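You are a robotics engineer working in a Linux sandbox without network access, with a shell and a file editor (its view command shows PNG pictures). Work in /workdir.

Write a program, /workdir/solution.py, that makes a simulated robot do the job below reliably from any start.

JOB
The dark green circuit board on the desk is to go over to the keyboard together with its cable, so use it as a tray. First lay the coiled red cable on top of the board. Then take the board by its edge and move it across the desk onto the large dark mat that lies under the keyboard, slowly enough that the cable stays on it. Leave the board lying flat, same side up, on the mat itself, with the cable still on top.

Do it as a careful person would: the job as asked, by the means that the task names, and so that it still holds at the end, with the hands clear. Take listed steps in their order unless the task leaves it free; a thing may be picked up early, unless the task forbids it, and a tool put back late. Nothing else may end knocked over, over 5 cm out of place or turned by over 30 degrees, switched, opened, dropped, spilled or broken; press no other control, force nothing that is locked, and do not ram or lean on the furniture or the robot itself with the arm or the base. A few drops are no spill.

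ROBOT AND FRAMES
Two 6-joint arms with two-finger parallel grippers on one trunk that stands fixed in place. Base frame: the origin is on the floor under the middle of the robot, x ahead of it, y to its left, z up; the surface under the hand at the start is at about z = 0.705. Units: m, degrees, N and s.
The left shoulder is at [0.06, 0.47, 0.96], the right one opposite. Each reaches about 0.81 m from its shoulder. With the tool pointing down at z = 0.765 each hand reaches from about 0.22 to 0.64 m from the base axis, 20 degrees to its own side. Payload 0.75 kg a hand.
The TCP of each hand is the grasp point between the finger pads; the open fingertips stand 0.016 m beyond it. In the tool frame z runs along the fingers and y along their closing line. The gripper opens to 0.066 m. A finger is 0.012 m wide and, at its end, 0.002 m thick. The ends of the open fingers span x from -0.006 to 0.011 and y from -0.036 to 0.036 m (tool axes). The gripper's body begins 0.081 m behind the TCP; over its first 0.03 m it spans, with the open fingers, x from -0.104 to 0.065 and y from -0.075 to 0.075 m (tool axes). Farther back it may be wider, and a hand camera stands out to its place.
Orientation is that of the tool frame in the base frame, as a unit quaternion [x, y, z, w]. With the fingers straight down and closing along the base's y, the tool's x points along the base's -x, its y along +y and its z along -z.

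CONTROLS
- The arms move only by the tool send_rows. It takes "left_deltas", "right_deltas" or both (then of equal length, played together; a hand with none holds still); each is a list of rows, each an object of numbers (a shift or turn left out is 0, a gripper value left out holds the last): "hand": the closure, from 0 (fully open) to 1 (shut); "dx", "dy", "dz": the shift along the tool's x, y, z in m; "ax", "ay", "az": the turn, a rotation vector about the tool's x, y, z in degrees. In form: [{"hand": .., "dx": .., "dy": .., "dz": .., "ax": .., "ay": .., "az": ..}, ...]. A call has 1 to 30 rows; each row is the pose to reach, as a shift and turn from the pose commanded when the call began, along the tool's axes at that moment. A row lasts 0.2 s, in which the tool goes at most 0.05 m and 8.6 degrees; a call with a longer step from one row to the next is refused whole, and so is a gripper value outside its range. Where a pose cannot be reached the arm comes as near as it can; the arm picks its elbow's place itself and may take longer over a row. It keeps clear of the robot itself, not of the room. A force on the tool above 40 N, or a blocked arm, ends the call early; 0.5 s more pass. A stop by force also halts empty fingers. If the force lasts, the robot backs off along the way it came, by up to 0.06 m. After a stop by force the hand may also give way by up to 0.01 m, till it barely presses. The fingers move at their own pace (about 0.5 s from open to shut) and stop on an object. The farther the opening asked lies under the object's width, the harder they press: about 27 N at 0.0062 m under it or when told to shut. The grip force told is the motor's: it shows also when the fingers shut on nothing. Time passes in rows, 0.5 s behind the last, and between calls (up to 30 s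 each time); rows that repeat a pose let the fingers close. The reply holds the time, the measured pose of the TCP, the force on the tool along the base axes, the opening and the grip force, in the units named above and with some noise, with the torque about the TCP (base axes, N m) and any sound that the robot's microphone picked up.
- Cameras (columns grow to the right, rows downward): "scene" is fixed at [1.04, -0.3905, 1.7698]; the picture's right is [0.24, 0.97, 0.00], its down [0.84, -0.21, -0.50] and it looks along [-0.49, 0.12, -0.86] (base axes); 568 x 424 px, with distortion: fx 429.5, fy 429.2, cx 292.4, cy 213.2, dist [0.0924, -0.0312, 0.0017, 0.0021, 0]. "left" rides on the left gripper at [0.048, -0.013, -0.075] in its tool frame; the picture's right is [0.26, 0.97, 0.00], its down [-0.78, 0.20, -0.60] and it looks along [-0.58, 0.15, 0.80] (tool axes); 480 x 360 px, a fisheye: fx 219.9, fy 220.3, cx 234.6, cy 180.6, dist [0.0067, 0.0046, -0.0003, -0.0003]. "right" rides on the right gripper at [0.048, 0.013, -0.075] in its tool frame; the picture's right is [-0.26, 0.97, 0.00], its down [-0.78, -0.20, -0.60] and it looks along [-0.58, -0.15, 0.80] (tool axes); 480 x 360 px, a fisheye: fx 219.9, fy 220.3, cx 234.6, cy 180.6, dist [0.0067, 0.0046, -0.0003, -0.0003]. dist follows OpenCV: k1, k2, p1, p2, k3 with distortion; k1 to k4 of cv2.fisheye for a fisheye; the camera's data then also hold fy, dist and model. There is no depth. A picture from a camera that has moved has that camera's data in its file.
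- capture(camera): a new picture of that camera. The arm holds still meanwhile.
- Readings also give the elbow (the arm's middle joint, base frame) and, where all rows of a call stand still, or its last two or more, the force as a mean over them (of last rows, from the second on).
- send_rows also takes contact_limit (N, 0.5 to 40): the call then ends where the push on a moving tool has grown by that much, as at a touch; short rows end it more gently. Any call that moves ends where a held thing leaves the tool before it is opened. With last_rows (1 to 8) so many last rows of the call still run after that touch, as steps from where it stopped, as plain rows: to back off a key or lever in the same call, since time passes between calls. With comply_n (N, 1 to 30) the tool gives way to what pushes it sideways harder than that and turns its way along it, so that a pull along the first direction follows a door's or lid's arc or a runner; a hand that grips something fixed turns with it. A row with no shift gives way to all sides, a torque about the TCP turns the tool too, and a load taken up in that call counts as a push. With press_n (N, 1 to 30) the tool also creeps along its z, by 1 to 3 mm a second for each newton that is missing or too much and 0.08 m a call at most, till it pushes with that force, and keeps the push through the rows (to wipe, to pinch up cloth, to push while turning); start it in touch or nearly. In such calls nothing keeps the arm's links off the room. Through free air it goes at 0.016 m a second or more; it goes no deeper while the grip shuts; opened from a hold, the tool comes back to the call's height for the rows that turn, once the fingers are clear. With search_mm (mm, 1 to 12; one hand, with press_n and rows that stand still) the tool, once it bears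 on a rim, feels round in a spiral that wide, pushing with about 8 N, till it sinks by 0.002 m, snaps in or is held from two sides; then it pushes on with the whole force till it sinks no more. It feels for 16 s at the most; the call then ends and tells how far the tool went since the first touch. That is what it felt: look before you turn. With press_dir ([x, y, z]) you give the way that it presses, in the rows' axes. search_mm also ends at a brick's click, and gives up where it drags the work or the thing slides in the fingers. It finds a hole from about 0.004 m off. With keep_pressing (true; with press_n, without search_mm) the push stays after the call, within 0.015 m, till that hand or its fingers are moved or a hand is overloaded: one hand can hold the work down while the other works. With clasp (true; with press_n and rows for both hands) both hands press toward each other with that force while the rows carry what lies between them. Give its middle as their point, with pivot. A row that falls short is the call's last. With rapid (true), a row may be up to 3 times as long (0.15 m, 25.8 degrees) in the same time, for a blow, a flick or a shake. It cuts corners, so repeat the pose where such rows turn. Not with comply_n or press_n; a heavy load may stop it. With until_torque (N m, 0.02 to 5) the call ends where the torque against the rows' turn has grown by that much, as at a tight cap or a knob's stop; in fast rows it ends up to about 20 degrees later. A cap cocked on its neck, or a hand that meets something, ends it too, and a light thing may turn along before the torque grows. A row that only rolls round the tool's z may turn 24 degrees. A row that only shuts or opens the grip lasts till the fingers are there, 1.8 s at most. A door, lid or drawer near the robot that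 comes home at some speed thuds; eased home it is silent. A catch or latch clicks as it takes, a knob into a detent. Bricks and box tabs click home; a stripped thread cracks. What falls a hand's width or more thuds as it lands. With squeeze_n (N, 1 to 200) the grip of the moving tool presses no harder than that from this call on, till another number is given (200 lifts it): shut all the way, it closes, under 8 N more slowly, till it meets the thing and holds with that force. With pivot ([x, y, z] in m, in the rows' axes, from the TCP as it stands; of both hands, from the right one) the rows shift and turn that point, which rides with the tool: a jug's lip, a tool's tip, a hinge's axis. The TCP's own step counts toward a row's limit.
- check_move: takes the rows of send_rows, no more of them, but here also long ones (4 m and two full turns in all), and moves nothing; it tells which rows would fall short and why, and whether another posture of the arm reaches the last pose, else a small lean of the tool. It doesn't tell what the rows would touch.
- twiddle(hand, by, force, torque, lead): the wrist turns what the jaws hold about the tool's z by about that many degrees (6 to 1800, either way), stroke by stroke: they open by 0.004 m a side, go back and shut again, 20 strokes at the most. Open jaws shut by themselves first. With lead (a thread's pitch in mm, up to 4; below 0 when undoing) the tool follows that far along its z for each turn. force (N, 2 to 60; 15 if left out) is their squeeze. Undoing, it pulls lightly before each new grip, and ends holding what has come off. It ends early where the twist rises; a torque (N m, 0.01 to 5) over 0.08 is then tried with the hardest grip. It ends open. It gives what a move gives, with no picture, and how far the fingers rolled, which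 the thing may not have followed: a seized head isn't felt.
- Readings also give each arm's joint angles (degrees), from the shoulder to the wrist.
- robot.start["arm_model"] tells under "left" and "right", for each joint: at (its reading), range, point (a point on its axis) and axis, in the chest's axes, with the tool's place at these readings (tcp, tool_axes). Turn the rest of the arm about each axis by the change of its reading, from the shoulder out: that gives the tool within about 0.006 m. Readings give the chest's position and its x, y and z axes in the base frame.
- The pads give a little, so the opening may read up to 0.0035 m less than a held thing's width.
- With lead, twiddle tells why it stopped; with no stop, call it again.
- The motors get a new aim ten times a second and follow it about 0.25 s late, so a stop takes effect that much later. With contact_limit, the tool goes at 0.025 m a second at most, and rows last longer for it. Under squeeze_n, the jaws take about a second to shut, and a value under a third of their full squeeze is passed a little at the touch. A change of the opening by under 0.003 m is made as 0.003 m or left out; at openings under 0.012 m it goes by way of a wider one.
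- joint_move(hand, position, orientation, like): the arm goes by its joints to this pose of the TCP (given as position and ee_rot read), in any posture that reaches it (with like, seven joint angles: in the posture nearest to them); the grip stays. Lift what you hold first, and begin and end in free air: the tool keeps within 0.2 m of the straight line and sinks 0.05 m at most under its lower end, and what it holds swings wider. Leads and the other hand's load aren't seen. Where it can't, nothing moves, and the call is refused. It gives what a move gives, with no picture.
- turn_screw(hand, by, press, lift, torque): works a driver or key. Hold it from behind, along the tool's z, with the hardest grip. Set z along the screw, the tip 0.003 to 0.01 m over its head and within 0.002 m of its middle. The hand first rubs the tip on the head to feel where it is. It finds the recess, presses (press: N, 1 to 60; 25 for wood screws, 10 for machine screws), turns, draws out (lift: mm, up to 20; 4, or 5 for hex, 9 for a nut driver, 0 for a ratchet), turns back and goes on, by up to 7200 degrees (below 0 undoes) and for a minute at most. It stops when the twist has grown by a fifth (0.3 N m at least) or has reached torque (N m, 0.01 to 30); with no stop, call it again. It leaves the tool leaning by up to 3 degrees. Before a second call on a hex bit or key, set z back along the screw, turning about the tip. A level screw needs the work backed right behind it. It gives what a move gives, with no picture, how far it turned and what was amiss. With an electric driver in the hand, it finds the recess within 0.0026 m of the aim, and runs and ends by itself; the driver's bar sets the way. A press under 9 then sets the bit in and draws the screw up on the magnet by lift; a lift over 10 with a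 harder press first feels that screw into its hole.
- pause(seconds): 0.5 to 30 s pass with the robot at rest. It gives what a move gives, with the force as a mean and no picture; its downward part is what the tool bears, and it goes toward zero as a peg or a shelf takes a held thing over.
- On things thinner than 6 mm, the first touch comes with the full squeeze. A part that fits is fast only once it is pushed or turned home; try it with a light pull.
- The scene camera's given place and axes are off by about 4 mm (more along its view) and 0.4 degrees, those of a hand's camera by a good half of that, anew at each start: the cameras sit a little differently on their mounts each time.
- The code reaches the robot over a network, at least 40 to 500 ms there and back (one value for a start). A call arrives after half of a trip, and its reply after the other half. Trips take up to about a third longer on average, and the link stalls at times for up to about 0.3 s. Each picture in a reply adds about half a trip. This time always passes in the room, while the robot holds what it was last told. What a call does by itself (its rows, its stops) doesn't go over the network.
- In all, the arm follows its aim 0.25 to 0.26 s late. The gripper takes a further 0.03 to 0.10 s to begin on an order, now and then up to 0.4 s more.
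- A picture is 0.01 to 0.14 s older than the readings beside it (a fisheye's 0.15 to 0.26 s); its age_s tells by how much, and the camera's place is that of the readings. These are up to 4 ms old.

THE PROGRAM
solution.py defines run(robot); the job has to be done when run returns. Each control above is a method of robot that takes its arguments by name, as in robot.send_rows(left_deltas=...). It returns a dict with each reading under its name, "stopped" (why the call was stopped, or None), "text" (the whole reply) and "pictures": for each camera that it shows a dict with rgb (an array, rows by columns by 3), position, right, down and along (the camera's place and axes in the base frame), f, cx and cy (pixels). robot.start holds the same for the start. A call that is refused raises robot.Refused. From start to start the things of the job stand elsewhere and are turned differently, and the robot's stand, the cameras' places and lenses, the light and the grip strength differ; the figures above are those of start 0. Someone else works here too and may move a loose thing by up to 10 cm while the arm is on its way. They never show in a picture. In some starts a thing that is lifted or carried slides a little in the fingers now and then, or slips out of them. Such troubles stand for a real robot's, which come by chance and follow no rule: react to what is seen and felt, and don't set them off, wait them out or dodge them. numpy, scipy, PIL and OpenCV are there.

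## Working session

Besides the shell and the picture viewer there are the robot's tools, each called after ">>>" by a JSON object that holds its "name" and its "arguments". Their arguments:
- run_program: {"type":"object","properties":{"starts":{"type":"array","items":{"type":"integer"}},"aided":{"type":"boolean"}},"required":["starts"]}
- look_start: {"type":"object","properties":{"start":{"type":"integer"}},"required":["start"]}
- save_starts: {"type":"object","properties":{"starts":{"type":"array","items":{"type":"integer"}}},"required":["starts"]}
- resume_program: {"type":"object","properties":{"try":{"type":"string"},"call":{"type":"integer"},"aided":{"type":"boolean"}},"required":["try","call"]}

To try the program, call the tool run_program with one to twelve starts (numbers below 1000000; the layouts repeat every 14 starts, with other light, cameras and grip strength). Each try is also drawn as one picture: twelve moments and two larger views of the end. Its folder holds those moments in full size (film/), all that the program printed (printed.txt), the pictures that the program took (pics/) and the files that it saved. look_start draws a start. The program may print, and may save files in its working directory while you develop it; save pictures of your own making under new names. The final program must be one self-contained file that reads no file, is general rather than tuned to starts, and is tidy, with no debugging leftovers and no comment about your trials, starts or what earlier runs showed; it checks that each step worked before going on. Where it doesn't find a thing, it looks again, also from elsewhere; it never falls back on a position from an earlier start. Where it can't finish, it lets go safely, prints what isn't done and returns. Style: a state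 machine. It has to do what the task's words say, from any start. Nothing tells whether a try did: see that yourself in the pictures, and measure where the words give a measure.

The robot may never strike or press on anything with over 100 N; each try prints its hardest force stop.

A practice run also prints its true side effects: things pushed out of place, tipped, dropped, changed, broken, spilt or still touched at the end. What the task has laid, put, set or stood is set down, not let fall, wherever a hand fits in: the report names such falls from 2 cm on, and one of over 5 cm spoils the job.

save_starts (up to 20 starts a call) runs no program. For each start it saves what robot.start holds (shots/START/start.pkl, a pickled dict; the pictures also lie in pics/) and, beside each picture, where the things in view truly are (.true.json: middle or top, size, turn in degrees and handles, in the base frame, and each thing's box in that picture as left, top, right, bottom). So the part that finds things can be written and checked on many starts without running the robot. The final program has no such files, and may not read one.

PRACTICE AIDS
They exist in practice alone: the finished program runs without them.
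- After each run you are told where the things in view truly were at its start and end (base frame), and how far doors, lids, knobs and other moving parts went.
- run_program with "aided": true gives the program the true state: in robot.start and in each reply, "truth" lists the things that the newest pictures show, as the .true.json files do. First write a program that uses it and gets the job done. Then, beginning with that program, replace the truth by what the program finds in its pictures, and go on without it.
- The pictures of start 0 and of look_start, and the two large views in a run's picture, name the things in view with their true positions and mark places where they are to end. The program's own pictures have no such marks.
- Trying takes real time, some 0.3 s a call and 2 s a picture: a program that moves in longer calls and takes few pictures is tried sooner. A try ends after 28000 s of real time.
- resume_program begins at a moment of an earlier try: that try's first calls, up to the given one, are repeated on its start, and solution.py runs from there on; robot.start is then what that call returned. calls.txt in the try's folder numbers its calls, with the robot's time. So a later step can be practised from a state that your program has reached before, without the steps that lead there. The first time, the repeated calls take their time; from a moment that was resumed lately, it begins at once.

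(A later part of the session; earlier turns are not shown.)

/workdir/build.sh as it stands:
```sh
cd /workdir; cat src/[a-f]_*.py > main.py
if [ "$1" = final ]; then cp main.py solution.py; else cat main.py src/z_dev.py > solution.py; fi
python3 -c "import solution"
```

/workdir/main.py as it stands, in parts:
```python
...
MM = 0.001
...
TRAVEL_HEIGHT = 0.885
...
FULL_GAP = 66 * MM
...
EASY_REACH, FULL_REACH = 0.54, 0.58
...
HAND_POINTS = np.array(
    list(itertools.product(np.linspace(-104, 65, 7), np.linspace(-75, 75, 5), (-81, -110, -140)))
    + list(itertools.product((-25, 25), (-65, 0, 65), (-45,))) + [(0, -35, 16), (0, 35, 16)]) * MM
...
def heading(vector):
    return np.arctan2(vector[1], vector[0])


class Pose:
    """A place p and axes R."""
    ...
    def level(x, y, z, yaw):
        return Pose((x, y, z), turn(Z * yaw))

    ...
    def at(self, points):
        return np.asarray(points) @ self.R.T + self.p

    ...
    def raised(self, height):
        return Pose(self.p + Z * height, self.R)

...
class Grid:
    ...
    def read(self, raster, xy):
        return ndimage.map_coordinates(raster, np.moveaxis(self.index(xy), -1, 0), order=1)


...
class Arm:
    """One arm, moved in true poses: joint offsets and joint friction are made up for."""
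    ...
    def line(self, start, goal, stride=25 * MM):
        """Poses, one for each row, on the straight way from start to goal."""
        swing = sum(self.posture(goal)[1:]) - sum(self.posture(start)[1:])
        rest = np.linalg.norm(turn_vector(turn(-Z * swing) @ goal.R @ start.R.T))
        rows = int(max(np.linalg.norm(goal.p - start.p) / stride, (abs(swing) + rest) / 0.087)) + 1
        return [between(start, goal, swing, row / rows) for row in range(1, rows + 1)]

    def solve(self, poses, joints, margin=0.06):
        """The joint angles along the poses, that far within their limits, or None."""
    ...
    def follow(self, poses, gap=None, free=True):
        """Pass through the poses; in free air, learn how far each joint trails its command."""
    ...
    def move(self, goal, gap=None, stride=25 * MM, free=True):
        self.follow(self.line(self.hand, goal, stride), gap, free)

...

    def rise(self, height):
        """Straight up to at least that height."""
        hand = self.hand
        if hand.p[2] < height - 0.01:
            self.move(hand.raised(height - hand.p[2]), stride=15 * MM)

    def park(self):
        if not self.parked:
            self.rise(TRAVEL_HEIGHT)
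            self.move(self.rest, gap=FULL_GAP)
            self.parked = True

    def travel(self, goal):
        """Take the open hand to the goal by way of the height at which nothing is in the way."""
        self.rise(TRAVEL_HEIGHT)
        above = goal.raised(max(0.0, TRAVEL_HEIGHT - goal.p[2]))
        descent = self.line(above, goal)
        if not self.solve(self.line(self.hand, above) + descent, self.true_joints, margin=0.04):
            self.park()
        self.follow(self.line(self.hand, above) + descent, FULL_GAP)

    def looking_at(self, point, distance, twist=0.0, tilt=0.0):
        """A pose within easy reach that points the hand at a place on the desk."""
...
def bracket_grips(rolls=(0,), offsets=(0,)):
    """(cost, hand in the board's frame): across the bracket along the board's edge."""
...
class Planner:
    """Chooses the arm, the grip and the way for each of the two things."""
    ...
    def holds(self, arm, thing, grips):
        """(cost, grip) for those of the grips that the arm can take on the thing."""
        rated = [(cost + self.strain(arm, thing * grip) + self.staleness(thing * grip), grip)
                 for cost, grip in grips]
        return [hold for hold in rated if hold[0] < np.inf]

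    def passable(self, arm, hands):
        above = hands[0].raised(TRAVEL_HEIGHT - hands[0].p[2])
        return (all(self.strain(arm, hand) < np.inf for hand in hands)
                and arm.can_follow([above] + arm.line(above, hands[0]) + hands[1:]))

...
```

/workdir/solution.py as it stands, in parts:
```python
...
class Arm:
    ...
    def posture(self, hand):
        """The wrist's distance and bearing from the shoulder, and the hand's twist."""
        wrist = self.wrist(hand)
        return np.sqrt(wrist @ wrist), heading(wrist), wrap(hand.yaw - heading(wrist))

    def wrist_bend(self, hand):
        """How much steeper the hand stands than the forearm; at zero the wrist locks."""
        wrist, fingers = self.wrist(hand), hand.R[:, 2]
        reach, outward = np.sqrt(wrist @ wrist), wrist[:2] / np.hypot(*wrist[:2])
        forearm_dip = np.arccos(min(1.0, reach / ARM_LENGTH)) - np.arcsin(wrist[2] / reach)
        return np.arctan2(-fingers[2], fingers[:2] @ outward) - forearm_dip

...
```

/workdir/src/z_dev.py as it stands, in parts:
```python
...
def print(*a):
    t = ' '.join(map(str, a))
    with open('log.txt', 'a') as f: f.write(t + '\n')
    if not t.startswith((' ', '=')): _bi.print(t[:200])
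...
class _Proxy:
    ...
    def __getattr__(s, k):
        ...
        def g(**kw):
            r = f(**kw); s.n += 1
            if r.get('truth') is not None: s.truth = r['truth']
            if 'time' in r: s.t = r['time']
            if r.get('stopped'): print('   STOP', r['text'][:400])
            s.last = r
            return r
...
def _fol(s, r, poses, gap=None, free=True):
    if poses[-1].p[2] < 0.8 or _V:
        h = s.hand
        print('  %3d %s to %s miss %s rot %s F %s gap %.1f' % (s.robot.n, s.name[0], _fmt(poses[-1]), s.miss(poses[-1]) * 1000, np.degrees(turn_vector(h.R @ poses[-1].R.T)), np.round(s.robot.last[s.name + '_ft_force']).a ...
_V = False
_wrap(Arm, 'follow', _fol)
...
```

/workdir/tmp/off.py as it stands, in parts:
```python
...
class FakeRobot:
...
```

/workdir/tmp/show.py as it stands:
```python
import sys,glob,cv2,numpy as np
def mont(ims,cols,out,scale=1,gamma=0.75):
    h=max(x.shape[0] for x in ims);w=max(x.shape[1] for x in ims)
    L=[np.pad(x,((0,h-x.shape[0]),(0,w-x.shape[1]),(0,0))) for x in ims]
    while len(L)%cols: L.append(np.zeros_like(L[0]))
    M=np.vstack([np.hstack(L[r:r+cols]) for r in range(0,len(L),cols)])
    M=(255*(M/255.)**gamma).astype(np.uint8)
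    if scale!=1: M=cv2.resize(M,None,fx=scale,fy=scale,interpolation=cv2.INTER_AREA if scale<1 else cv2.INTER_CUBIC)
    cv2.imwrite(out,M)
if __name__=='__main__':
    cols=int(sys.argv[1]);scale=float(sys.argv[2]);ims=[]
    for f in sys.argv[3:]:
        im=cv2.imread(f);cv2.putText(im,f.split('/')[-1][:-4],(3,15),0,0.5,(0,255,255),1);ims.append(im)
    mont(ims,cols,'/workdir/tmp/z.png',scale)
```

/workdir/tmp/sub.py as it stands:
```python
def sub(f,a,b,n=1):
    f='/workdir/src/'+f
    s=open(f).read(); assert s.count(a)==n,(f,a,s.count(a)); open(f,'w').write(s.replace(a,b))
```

View /workdir/tmp/v1413.png

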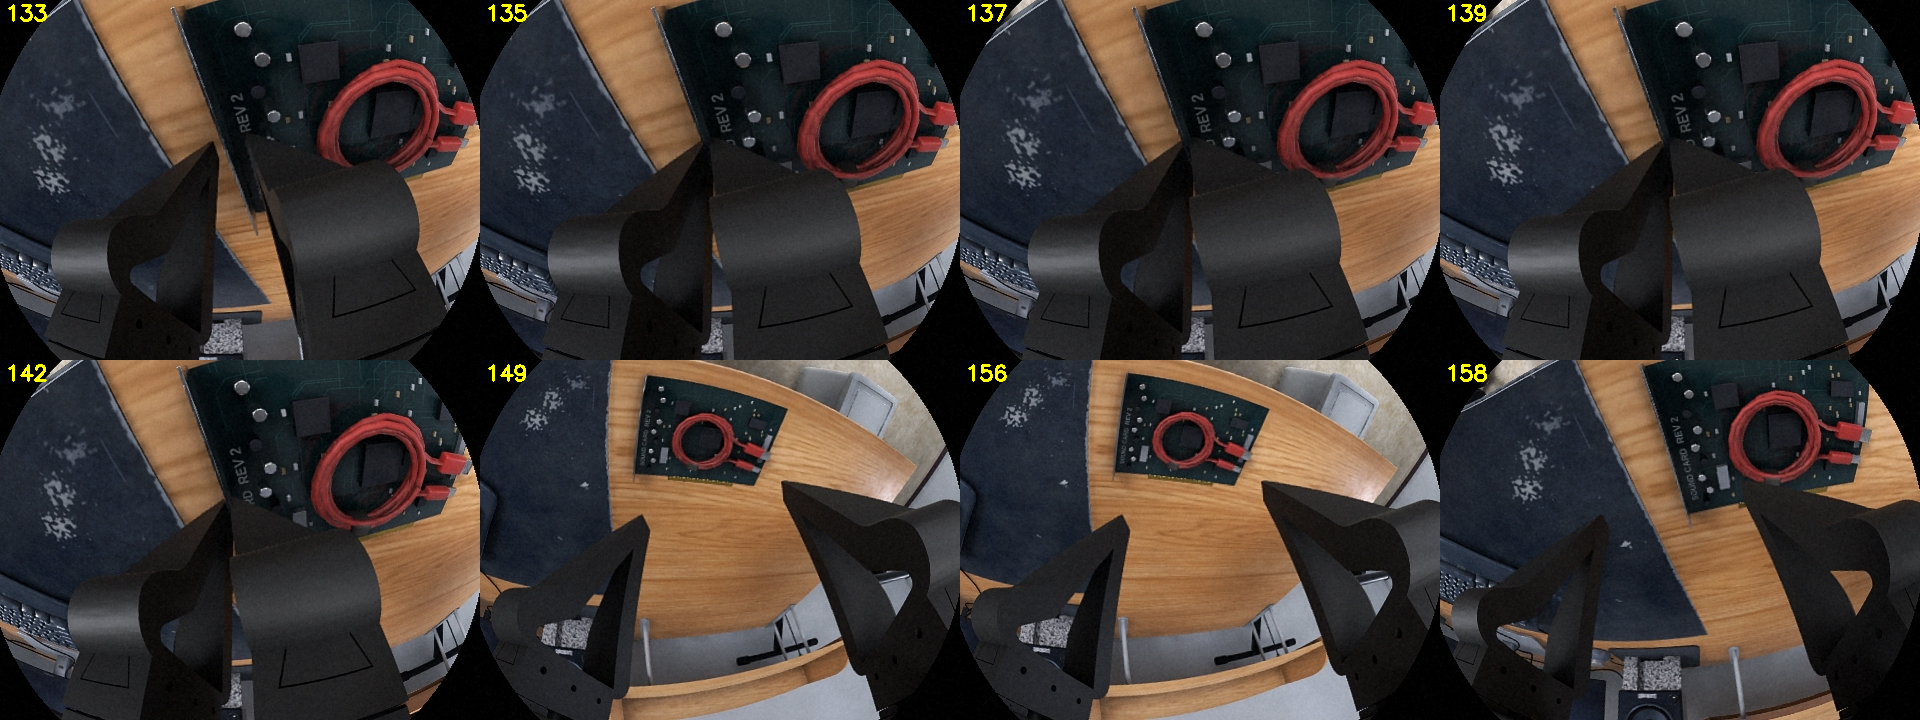

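View /workdir/tmp/v1413b.png

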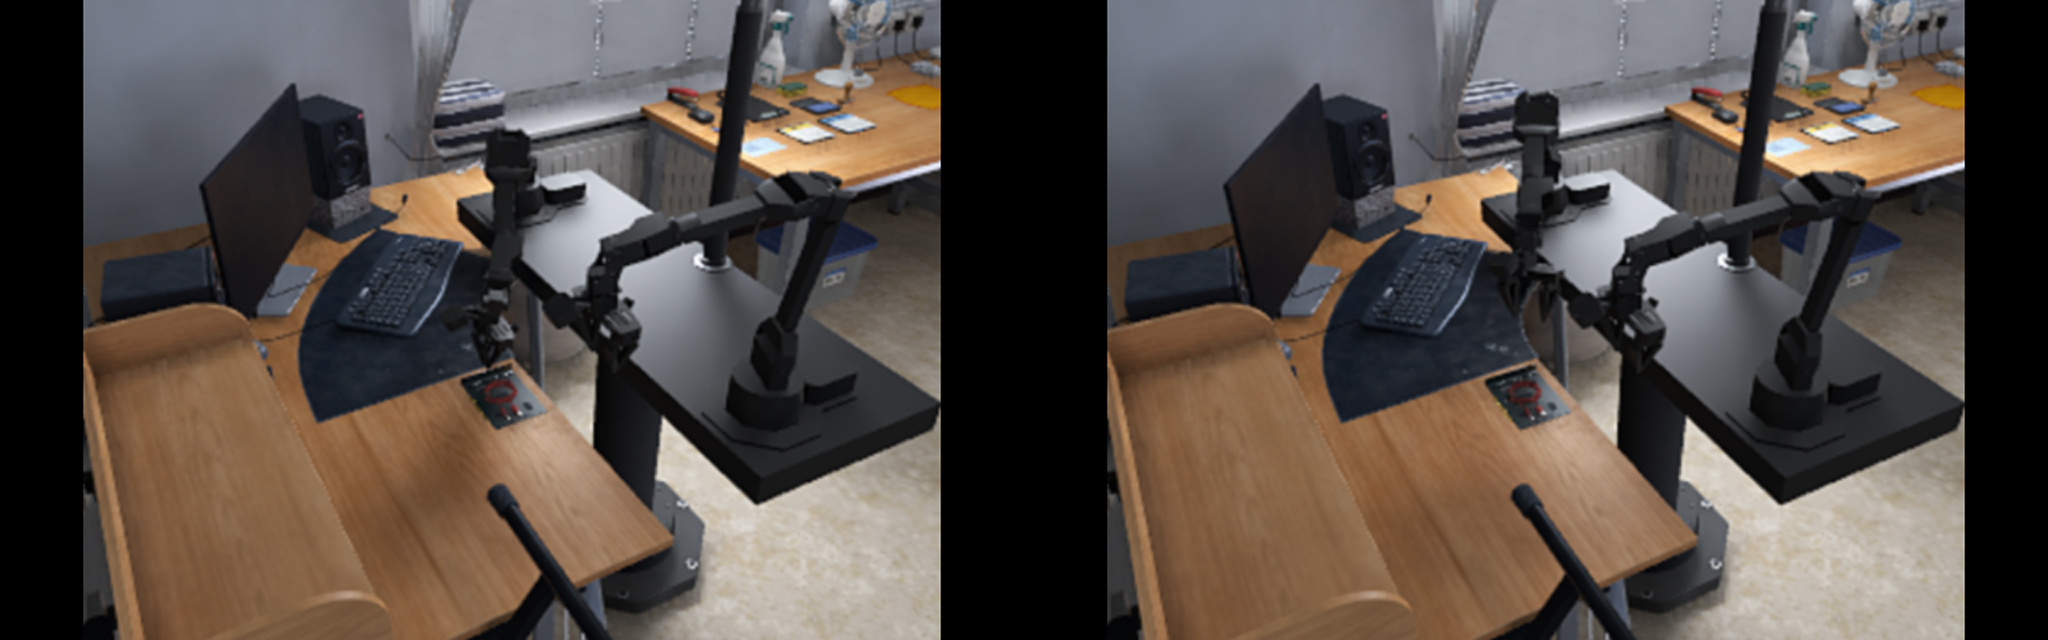

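```bash
cd /workdir && cp solution.py tmp/final_v1.py && python3 - <<'E'
import sys; sys.path.insert(0,'tmp')
from sub import sub
sub('src/z_dev.py',"_V = False","_V = True")
sub('src/z_dev.py',"print('   STOP', r['text'][:400])","print('   STOP', r['text'][:1500])")
sub('src/z_dev.py',"s.gap * 1000))\n_V","s.gap * 1000), 'bend %.2f reach %.3f' % (s.wrist_bend(h), s.posture(h)[0]), np.degrees(s.joints))\n_V")
E
sh build.sh; cat tmp/lg.sh
```

```text
# usage: lg.sh run from-pattern lines
sed -n "/$2/,\$p" runs/$1/log.txt | sed 's/desk [0-9.]* \[[^]]*\] \[[^]]*\]//; s/np.float64//; s/ rot \[[^]]*\]//' | cut -c1-190 | head -$3Traceback (most recent call last):
  File "<stdin>", line 3, in <module>
  File "/workdir/tmp/sub.py", line 3, in sub
    s=open(f).read(); assert s.count(a)==n,(f,a,s.count(a)); open(f,'w').write(s.replace(a,b))
      ~~~~^^^
FileNotFoundError: [Errno 2] No such file or directory: '/workdir/src/src/z_dev.py'
```

>>> {"name": "run_program", "arguments": {"starts": [1413]}}

```text
start 1413: the program ran to its end; ended at 250 s after 122 calls; force stops 0; side effects: none; picture: runs/021_start1413/film.png
truly, at the start (base frame, m): coiled cable middle [0.448, 0.088, 0.712], turned 6.0 degrees; sound card middle [0.423, 0.299, 0.714], turned -66.0 degrees; desk pad middle [0.417, -0.41, 0.696], turned -90.0 degrees; control key middle [0.486, -0.269, 0.726], slid to -0.0 (shut 0.0, open 0.004); function key middle [0.469, -0.289, 0.726], slid to -0.0 (shut 0.0, open 0.004); alt key middle [0.454, -0.308, 0.726], slid to -0.0 (shut 0.0, open 0.004); shift key middle [0.496, -0.287, 0.727], slid to -0.0 (shut 0.0, open 0.004); caps lock key middle [0.514, -0.296, 0.728], slid to -0.0 (shut 0.0, open 0.004); space key middle [0.404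, -0.367, 0.726], slid to -0.0 (shut 0.0, open 0.004); tab key middle [0.53, -0.306, 0.729], slid to -0.0 (shut 0.0, open 0.004); letter n key middle [0.415, -0.383, 0.727], slid to -0.0 (shut 0.0, open 0.004); letter m key middle [0.403, -0.398, 0.727], slid to -0.0 (shut 0.0, open 0.004); tick key middle [0.547, -0.315, 0.73], slid to -0.0 (shut 0.0, open 0.004); comma key middle [0.391, -0.412, 0.727], slid to -0.0 (shut 0.0, open 0.004); letter j key middle [0.423, -0.403, 0.728], slid to -0.0 (shut 0.0, open 0.004)
truly, at the end (base frame, m): coiled cable middle [0.593, -0.176, 0.719], turned -38.0 degrees; sound card middle [0.588, -0.165, 0.716], turned 60.0 degrees; desk pad middle [0.417, -0.41, 0.696], turned -90.0 degrees; second alt key middle [0.353, -0.427, 0.726], slid to -0.0 (shut 0.0, open 0.004); space key middle [0.404, -0.367, 0.726], slid to -0.0 (shut 0.0, open 0.004); comma key middle [0.391, -0.412, 0.727], slid to -0.0 (shut 0.0, open 0.004); letter m key middle [0.403, -0.398, 0.727], slid to -0.0 (shut 0.0, open 0.004); dot key middle [0.378, -0.427, 0.727], slid to -0.0 (shut 0.0, open 0.004); letter n key middle [0.415, -0.383, 0.727], slid to -0.0 (shut 0.0, open 0.004); slash key middle [0.366, -0.441, 0.727], slid to -0.0 (shut 0.0, open 0.004); menu key middle [0.338, -0.446, 0.726], slid to -0.0 (shut 0.0, open 0.004); letter k key middle [0.411, -0.417, 0.728], slid to -0.0 (shut 0.0, open 0.004); letter l key middle [0.399, -0.432, 0.728], slid to -0.0 (shut 0.0, open 0.004); letter b key middle [0.427, -0.369, 0.727], slid to -0.0 (shut 0.0, open 0.004); letter j key middle [0.423, -0.403, 0.728], slid to -0.0 (shut 0.0, open 0.004); semicolon key middle [0.387, -0.446, 0.728], slid to -0.0 (shut 0.0, open 0.004)
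truly, parts that move: control key slides from 0 (shut) to 4 (open) mm: -0 at the start, -0 to -0 on the way, -0 at the end; function key slides from 0 (shut) to 4 (open) mm: -0 at the start, -0 to -0 on the way, -0 at the end; alt key slides from 0 (shut) to 4 (open) mm: -0 at the start, -0 to -0 on the way, -0 at the end; shift key slides from 0 (shut) to 4 (open) mm: -0 at the start, -0 to -0 on the way, -0 at the end; caps lock key slides from 0 (shut) to 4 (open) mm: -0 at the start, -0 to -0 on the way, -0 at the end; space key slides from 0 (shut) to 4 (open) mm: -0 at the start, -0 to -0 on the way, -0 at the end; tab key slides from 0 (shut) to 4 (open) mm: -0 at the start, -0 to -0 on the way, -0 at the end; letter n key slides from 0 (shut) to 4 (open) mm: -0 at the start, -0 to -0 on the way, -0 at the end
move_board: the board is slipping from the fingers
Done: the board lies on the mat with the cable on top.
end board (591.6 -159.8 707.3 yaw 60.1 tilt 0.1) margins 27 27
```

```bash
cd /workdir && cat > solution.py <<'E'
def run(robot):
    print(robot.start["text"][:1500])
    r = robot.pause(seconds=1)
    print(r["text"][:900])
E
```

```text
(no output)
```

>>> {"name": "resume_program", "arguments": {"try": "020_start1413", "call": 121}}

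```text
start 1413: the program ran to its end; ended at 250 s after 1 calls; force stops 1, the hardest at 40 N; side effects: none; picture: runs/022_start1413/film.png
truly, at the start (base frame, m): coiled cable middle [0.448, 0.088, 0.712], turned 6.0 degrees; sound card middle [0.423, 0.299, 0.714], turned -66.0 degrees; desk pad middle [0.417, -0.41, 0.696], turned -90.0 degrees; control key middle [0.486, -0.269, 0.726], slid to -0.0 (shut 0.0, open 0.004); function key middle [0.469, -0.289, 0.726], slid to -0.0 (shut 0.0, open 0.004); alt key middle [0.454, -0.308, 0.726], slid to -0.0 (shut 0.0, open 0.004); shift key middle [0.496, -0.287, 0.727], slid to -0.0 (shut 0.0, open 0.004); caps lock key middle [0.514, -0.296, 0.728], slid to -0.0 (shut 0.0, open 0.004); space key middle [0.404, -0.367, 0.726], slid to -0.0 (shut 0.0, open 0.004); tab key middle [0.53, -0.306, 0.729], slid to -0.0 (shut 0.0, open 0.004); letter n key middle [0.415, -0.383, 0.727], slid to -0.0 (shut 0.0, open 0.004); letter m key middle [0.403, -0.398, 0.727], slid to -0.0 (shut 0.0, open 0.004); tick key middle [0.547, -0.315, 0.73], slid to -0.0 (shut 0.0, open 0.004); comma key middle [0.391, -0.412, 0.727], slid to -0.0 (shut 0.0, open 0.004); letter j key middle [0.423, -0.403, 0.728], slid to -0.0 (shut 0.0, open 0.004)
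truly, at the end (base frame, m): coiled cable middle [0.391, 0.085, 0.717], turned 81.0 degrees; sound card middle [0.383, 0.075, 0.714], turned 180.0 degrees; desk pad middle [0.417, -0.41, 0.696], turned -90.0 degrees; control key middle [0.486, -0.269, 0.726], slid to -0.0 (shut 0.0, open 0.004); function key middle [0.469, -0.289, 0.726], slid to -0.0 (shut 0.0, open 0.004); shift key middle [0.496, -0.287, 0.727], slid to -0.0 (shut 0.0, open 0.004); alt key middle [0.454, -0.308, 0.726], slid to -0.0 (shut 0.0, open 0.004); caps lock key middle [0.514, -0.296, 0.728], slid to -0.0 (shut 0.0, open 0.004); tab key middle [0.53, -0.306, 0.729], slid to -0.0 (shut 0.0, open 0.004); tick key middle [0.547, -0.315, 0.73], slid to -0.0 (shut 0.0, open 0.004); space key middle [0.404, -0.367, 0.726], slid to -0.0 (shut 0.0, open 0.004); escape key middle [0.564, -0.329, 0.731], slid to -0.0 (shut 0.0, open 0.004); function one key middle [0.54, -0.358, 0.731], slid to -0.0 (shut 0.0, open 0.004)
truly, parts that move: control key slides from 0 (shut) to 4 (open) mm: -0 at the start, -0 to -0 on the way, -0 at the end; function key slides from 0 (shut) to 4 (open) mm: -0 at the start, -0 to -0 on the way, -0 at the end; alt key slides from 0 (shut) to 4 (open) mm: -0 at the start, -0 to -0 on the way, -0 at the end; shift key slides from 0 (shut) to 4 (open) mm: -0 at the start, -0 to -0 on the way, -0 at the end; caps lock key slides from 0 (shut) to 4 (open) mm: -0 at the start, -0 to -0 on the way, -0 at the end; space key slides from 0 (shut) to 4 (open) mm: -0 at the start, -0 to -0 on the way, -0 at the end; tab key slides from 0 (shut) to 4 (open) mm: -0 at the start, -0 to -0 on the way, -0 at the end; letter n key slides from 0 (shut) to 4 (open) mm: -0 at the start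, -0 to -0 on the way, -0 at the end
time: 248.0
left_position: [0.3378, 0.3601, 0.9864]
left_ee_rot: [0.019, 1.0, -0.015, 0.013]
left_ft_force: [5.8, -1.3, 3.0]
left_moment: [0.1, 0.36, 0.02]
left_finger_gap: 0.0655
left_finger_force: 0.1
left_joint angles: [20.8, -10.7, 0.0, 116.1, 1.2, 72.7, 18.3]
left_elbow: [0.063, 0.4689, 1.266]
right_position: [0.3704, -0.0003, 0.8882]
right_ee_rot: [0.905, -0.423, -0.019, 0.044]
right_ft_force: [-16.3, -23.8, -6.1]
right_moment: [0.24, -0.28, 0.01]
right_finger_gap: 0.0659
right_finger_force: 0.0
right_joint angles: [56.0, 55.7, 0.0, 32.9, 1.4, 96.7, -73.8]
right_elbow: [0.2171, -0.2369, 1.08]
right joints allow a turn about the tool's z of: [240.0, -100.0]
chest position: [-0.0001, 0.0, 0.9601]
chest axes: [[1.0, 0.0, 0.0], [0.0, 1.0, 0.0], [0.0, 0.0, 1.0]]
stops so far: 1, the hardest at 40 N
stopped in row 4 (right hand): the force on the tool passed its limit at 40 N (the readings are from after the stop); the commanded pose is now the measured one
time: 249.7
left_position: [0.3376, 0.3601, 0.9862]
left_ee_rot: [0.019, 1.0, -0.015, 0.013]
left_ft_force: [4.1, -1.6, 3.1]
left_mean force: [4.83, -1.59, 3.26]
left_moment: [0.09, 0.3, 0.01]
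left_finger_gap: 0.0655
left_finger_force: 0.1
left_joint angles: [20.8, -10.7, 0.0, 116.2, 1.2, 72.6, 18.3]
left_elbow: [0.062, 0.4691, 1.2659]
right_position: [0.3707, -0.0002, 0.8886]
right_ee_rot: [0.905, -0.424, -0.02, 0.043]
right_ft_force: [-15.2, -20.9, -4.1]
right_mean force: [-16.07, -23.0, -5.03]
right_moment: [0.21, -0.31, 0.03]
right_finger_gap: 0.0659
right_finger_force: 0.0
right_joint angles: [56.0, 55.7, 0.0, 32.8, 1.5, 96.7, -73.7]
right_elbow: [0.2171, -0.2369, 1.08]
chest position: [-0.0001, 0.0, 0.9601]
chest axes: [[1.0, 0.0, 0.0], [0.0, 1.0, 0.0], [0.0, 0.0, 1.0]]
stops so far: 1, the hardest at 40 N
```

```bash
cd /workdir && cp tmp/final_v1.py solution.py && grep -h "way" runs/021_start1413/log.txt | cut -c1-200; grep -l "force on the tool" runs/*/printed.txt runs/*/log.txt 2>/dev/null; python3 - <<'E'
import glob,re,numpy as np
rows=[]
for f in sorted(glob.glob('runs/0*/log.txt')):
    t=open(f).read()
    F=[(np.linalg.norm([float(v) for v in m.group(3).split()]),m.group(1),m.group(2)) for m in re.finditer(r'\d+ ([lr]) to (\([^)]*\)) miss .*? F \[([^]]*)\]',t)]
    R=[max(float(a),float(b)) for a,b in re.findall(r'reach (0\.\d+) (0\.\d+)',t)]
    if F and R: rows.append((max(F),max(R),f))
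rows.sort(key=lambda r:-r[0][0])
print(len(rows))
for r in rows[:14]: print('%.0f N'%r[0][0],r[0][1],r[0][2],'max reach',r[1],r[2])
R=np.array([r[1] for r in rows]);print(np.percentile(R,[10,25,50,75,90,100]))
E
cat tmp/off.py | head -60
```

```text
  cable way left grip (-13.5 25.4 18.0 yaw -160.0 tilt 0.0) seat (0.0 10.0 5.0 yaw -90.0 tilt 0.0) reach 0.503 0.434
  way left grip (4.0 82.2 19.5 yaw -0.0 tilt 0.0) to (428.0 -25.0 704.6 yaw 60.0 tilt 0.0) rows 53 lift 0.013000000000000001 reach 0.460 0.542 margins -116 98 room 20
  way left grip (4.0 82.2 19.5 yaw -0.0 tilt 0.0) to (428.0 -25.0 705.4 yaw 60.0 tilt 0.0) rows 43 lift 0.013000000000000001 reach 0.475 0.542 margins -116 98 room 74
  way right grip (2.2 82.2 21.0 yaw -0.0 tilt 10.0) to (588.0 -132.0 706.2 yaw 90.0 tilt 0.0) rows 25 lift 0.013000000000000001 reach 0.540 0.542 margins 27 26 room 68
  way right grip (2.2 82.2 21.0 yaw -0.0 tilt 10.0) to (592.0 -162.0 707.4 yaw 60.0 tilt 0.0) rows 24 lift 0.013000000000000001 reach 0.542 0.550 margins 29 26 room 69
runs/020_start1413/printed.txt
runs/022_start1413/printed.txt
runs/007_start0/log.txt
49
35 N l (546.4 167.9 741.7 yaw 57.2 tilt 20.0) max reach 0.57 runs/018_start2/log.txt
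33 N l (557.4 202.0 739.5 yaw 66.1 tilt 20.3) max reach 0.555 runs/016_start21/log.txt
32 N l (524.5 -18.3 765.0 yaw -43.6 tilt 30.1) max reach 0.579 runs/016_start33/log.txt
32 N r (363.8 23.3 743.8 yaw 60.4 tilt 9.7) max reach 0.546 runs/016_start27/log.txt
31 N r (359.3 79.5 741.3 yaw 102.7 tilt 30.1) max reach 0.568 runs/017_start30/log.txt
31 N r (361.4 19.9 742.5 yaw 60.3 tilt 9.2) max reach 0.548 runs/013_start13/log.txt
30 N r (504.0 -126.7 741.1 yaw 90.6 tilt 10.0) max reach 0.55 runs/015_start14/log.txt
30 N l (599.4 155.4 761.3 yaw -14.4 tilt 19.5) max reach 0.561 runs/015_start19/log.txt
29 N r (325.1 -0.2 740.2 yaw 88.2 tilt 0.8) max reach 0.55 runs/008_start1/log.txt
29 N r (381.6 0.2 742.5 yaw -0.6 tilt 10.0) max reach 0.566 runs/011_start5/log.txt
29 N r (414.5 -27.0 743.7 yaw 60.4 tilt 10.2) max reach 0.55 runs/021_start1413/log.txt
29 N r (430.6 0.0 741.0 yaw 90.3 tilt 19.1) max reach 0.551 runs/006_start11/log.txt
29 N l (602.4 156.0 762.0 yaw -14.3 tilt 20.4) max reach 0.561 runs/009_start5/log.txt
29 N r (362.0 18.0 742.0 yaw 60.9 tilt 9.6) max reach 0.545 runs/016_start24/log.txt
[0.5446 0.549  0.552  0.561  0.5664 0.579 ]
import pickle,json,sys,glob,types
sys.path.insert(0,'/workdir/tmp')
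from show import mont
exec(open('/workdir/main.py').read())
np.set_printoptions(precision=2, suppress=True, linewidth=200)
def loadpic(f):
    p=json.load(open(f[:-4]+'.json'));p['rgb']=cv2.imread(f)[...,::-1].copy();return p
class FakeRobot:
    Refused=RuntimeError
    def __init__(s,k): s.start=pickle.load(open(f'/workdir/shots/{k%14}/start.pkl','rb'))
import os,re
fm=lambda p:p and '(%.1f %.1f %.1f yaw %.1f tilt %.1f)' % (*(p.p * 1000), np.degrees(p.yaw), np.degrees(p.tilt))
class Run:
    """pictures of a run by call number, with the arm errors from the log"""
    def __init__(s,name):
        s.name=name;s.k=int(name.split('start')[1]);s.log=open(f'/workdir/runs/{name}/log.txt').read().split('\n')
        calls=[int(l.split()[0]) for l in open(f'/workdir/runs/{name}/calls.txt') if 'capture' in l]
        files=[f for f in sorted(glob.glob(f'/workdir/runs/{name}/pics/*.png')) if not os.path.basename(f).startswith('000')]
        s.pics=dict(zip(calls,files));s.arms={}
    def state(s,call):
        best=None
        for l in s.log:
            m=re.match(r'\s+(\d+) board .*\((\S+) (\S+) (\S+) yaw (\S+) tilt \S+\) desk (\S+) \[([^]]*)\] \[([^]]*)\]',l)
            if m and int(m[1])<=call: best=m
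        m=best
        return Pose.level(*[float(m[i])/1000 for i in (2,3,4)],np.radians(float(m[5]))),float(m[6])/1000,np.r_[np.radians(np.array(m[7].split(),float)),np.array(m[8].split(),float)/1000,0,0,0]
    def view(s,call,gap=0.066,at=None):
        f=s.pics[call];n='left' if 'left' in f else 'right'
        if n not in s.arms: s.arms[n]=Arm(FakeRobot(s.k),n)
        a=s.arms[n];a.errors=s.state(at or call)[2];a.gap=gap
        return a.view(loadpic(f))[0]
```

```bash
cd /workdir && cp main.py tmp/main_v1.py && cp src/d_arm.py tmp/d_arm_v1.py && cp src/e_plan.py tmp/e_plan_v1.py && grep -n "rise(\|TRAVEL_HEIGHT" src/*.py && python3 - <<'E'
import sys; sys.path.insert(0,'tmp')
from sub import sub
sub('d_arm.py','''    def rise(self, height):
        """Straight up to at least that height."""
        hand = self.hand
        if hand.p[2] < height - 0.01:
            self.move(hand.raised(height - hand.p[2]), stride=15 * MM)

    def park(self):
        if not self.parked:
            self.rise(TRAVEL_HEIGHT)
            self.move(self.rest, gap=FULL_GAP)
            self.parked = True

    def travel(self, goal):
        """Take the open hand to the goal by way of the height at which nothing is in the way."""
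        self.rise(TRAVEL_HEIGHT)
        above = goal.raised(max(0.0, TRAVEL_HEIGHT - goal.p[2]))
        descent = self.line(above, goal)
        if not self.solve(self.line(self.hand, above) + descent, self.true_joints, margin=0.04):
            self.park()
        self.follow(self.line(self.hand, above) + descent, FULL_GAP)
''','''    def drawn_in(self, hand, reach):
        """The pose, shifted toward the shoulder if it has the wrist beyond that reach.

        On a stretched arm the joints' friction reads as a force large enough to stop it.
        """
        wrist = self.wrist(hand)
        share = np.sqrt(max(reach, EASY_REACH) ** 2 - wrist[2] ** 2) / np.hypot(*wrist[:2])
        return Pose(hand.p - max(0.0, 1 - share) * wrist * (X + Y), hand.R)

    def aloft(self, hand):
        """The pose over this one at the height where nothing is in the way."""
        above = hand.raised(max(0.0, TRAVEL_HEIGHT - hand.p[2]))
        return self.drawn_in(above, self.posture(hand)[0])

    def way_to(self, goal):
        """Poses that lead across, high over the desk, and then down to the goal."""
        hand, above = self.hand, self.aloft(goal)
        reach = max(self.posture(hand)[0], self.posture(goal)[0])
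        across = [self.drawn_in(pose, reach) for pose in self.line(hand, above)]
        return across + self.line(above, goal)

    def rise(self):
        if self.hand.p[2] < TRAVEL_HEIGHT - 0.01:
            self.move(self.aloft(self.hand), stride=15 * MM)

    def park(self):
        if not self.parked:
            self.rise()
            self.follow(self.way_to(self.rest), FULL_GAP)
            self.parked = True

    def travel(self, goal):
        """Take the open hand to the goal, by way of the place of rest if there is no direct way."""
        self.rise()
        if not self.solve(self.way_to(goal), self.true_joints, margin=0.04):
            self.park()
        self.follow(self.way_to(goal), FULL_GAP)
''')
sub('e_plan.py','''        above = hands[0].raised(TRAVEL_HEIGHT - hands[0].p[2])
''','''        above = arm.aloft(hands[0])
''')
E
sh build.sh final; cat > tmp/reachtest.py <<'E'
exec(open('/workdir/tmp/off.py').read())
rng=np.random.default_rng(0)
rob=FakeRobot(13);arms=[Arm(rob,'left'),Arm(rob,'right')]
R=arms[1]
stop=Pose([0.3704,-0.0003,0.8882],Rotation.from_quat([0.905,-0.423,-0.019,0.044]).as_matrix())
print('reach at the stop',R.posture(stop)[0])
class M: 
    def headroom(s,h): return 1
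P=Planner(arms,M())
res=[]
for i in range(500):
    a=arms[i%2]
    b=Pose.level(rng.uniform(.35,.62),rng.uniform(-.05,.36) if i%2==0 else rng.uniform(-.25,.12),.705,rng.uniform(-np.pi,np.pi))
    hs=P.holds(a,b,bracket_grips())
    if not hs: continue
    g=b*min(hs,key=lambda h:h[0])[1]
    if not P.passable(a,[g]): continue
    tw,ti=[(0,0),(.9,.35),(-.9,.2),(0,.5)][rng.integers(4)]
    look=a.looking_at(b.p,.17,tw-heading(b.p-a.shoulder)/2,ti)
    path=a.solve(a.line(a.rest,look),a.rest_joints)
    if not path: continue
    a.joints=path[-1]
    goal=g.raised(.06);above=goal.raised(TRAVEL_HEIGHT-goal.p[2])
    old=a.line(a.hand,above)+a.line(above,goal);new=a.way_to(goal)
    f=lambda ps:max(a.posture(p)[0] for p in ps)
    step=max(np.linalg.norm(p.p-q.p) for p,q in zip(new,new[1:]))
    res.append((a.posture(look)[0],a.posture(goal)[0],f(old),f(new),bool(a.solve(old,a.joints,.04)),bool(a.solve(new,a.joints,.04)),min(a.wrist_bend(p) for p in old),min(a.wrist_bend(p) for p in new),step,np.linalg.norm((a.aloft(g).p-g.p)[:2]), min(p.at(HAND_POINTS)[:,0].min() for p in new)-min(p.at(HAND_POINTS)[:,0].min() for p in old)))
r=np.array(res,float);np.set_printoptions(precision=3)
print(len(r));print('look goal old new solvable_old solvable_new bend_old bend_new step pull dx')
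print(np.percentile(r,[0,5,50,75,90,95,100],axis=0));print(r[:,4].mean(),r[:,5].mean(),(r[:,2]>.57).mean(),(r[:,3]>.57).mean())
E
python3 tmp/reachtest.py
```

```text
src/a_geometry.py:27:TRAVEL_HEIGHT = 0.885
src/d_arm.py:206:    def rise(self, height):
src/d_arm.py:214:            self.rise(TRAVEL_HEIGHT)
src/d_arm.py:220:        self.rise(TRAVEL_HEIGHT)
src/d_arm.py:221:        above = goal.raised(max(0.0, TRAVEL_HEIGHT - goal.p[2]))
src/d_arm.py:233:            hand = hand.raised(max(0.0, TRAVEL_HEIGHT - hand.p[2]))
src/e_plan.py:78:        above = hands[0].raised(TRAVEL_HEIGHT - hands[0].p[2])
reach at the stop 0.5953497058715683
355
look goal old new solvable_old solvable_new bend_old bend_new step pull dx
[[ 0.17   0.273  0.299  0.299  1.     1.     0.372  0.372  0.02   0.    -0.012]
 [ 0.268  0.363  0.391  0.391  1.     1.     0.422  0.422  0.02   0.    -0.007]
 [ 0.458  0.526  0.542  0.54   1.     1.     0.778  0.777  0.02   0.     0.   ]
 [ 0.528  0.547  0.56   0.548  1.     1.     0.946  0.945  0.025  0.01   0.   ]
 [ 0.545  0.558  0.571  0.558  1.     1.     1.052  1.052  0.025  0.013  0.   ]
 [ 0.55   0.565  0.577  0.565  1.     1.     1.11   1.109  0.025  0.013  0.   ]
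 [ 0.555  0.577  0.587  0.577  1.     1.     1.243  1.23   0.025  0.013  0.004]]
1.0 1.0 0.10704225352112676 0.02535211267605634
```

```bash
cd /workdir && md5sum solution.py && awk 'length>100' solution.py | wc -l; python3 -m pyflakes solution.py 2>&1 | head; diff tmp/final_v1.py solution.py | grep -c '^[<>]'; cat >> tmp/final_notes.txt <<'E'
v1 (md5 3a1aa7..) = tmp/final_v1.py: 14/14. Run 021: DEV v1 on 1413 again, OK. 1413's stops: free air, friction reading on stretched arm (29 N at rest)
v2: travel drawn in (drawn_in/aloft/way_to)
E
```

```text
af52b0b07331fba846a1403376e5232a  solution.py
0
python3.13: No module named pyflakes
45
```

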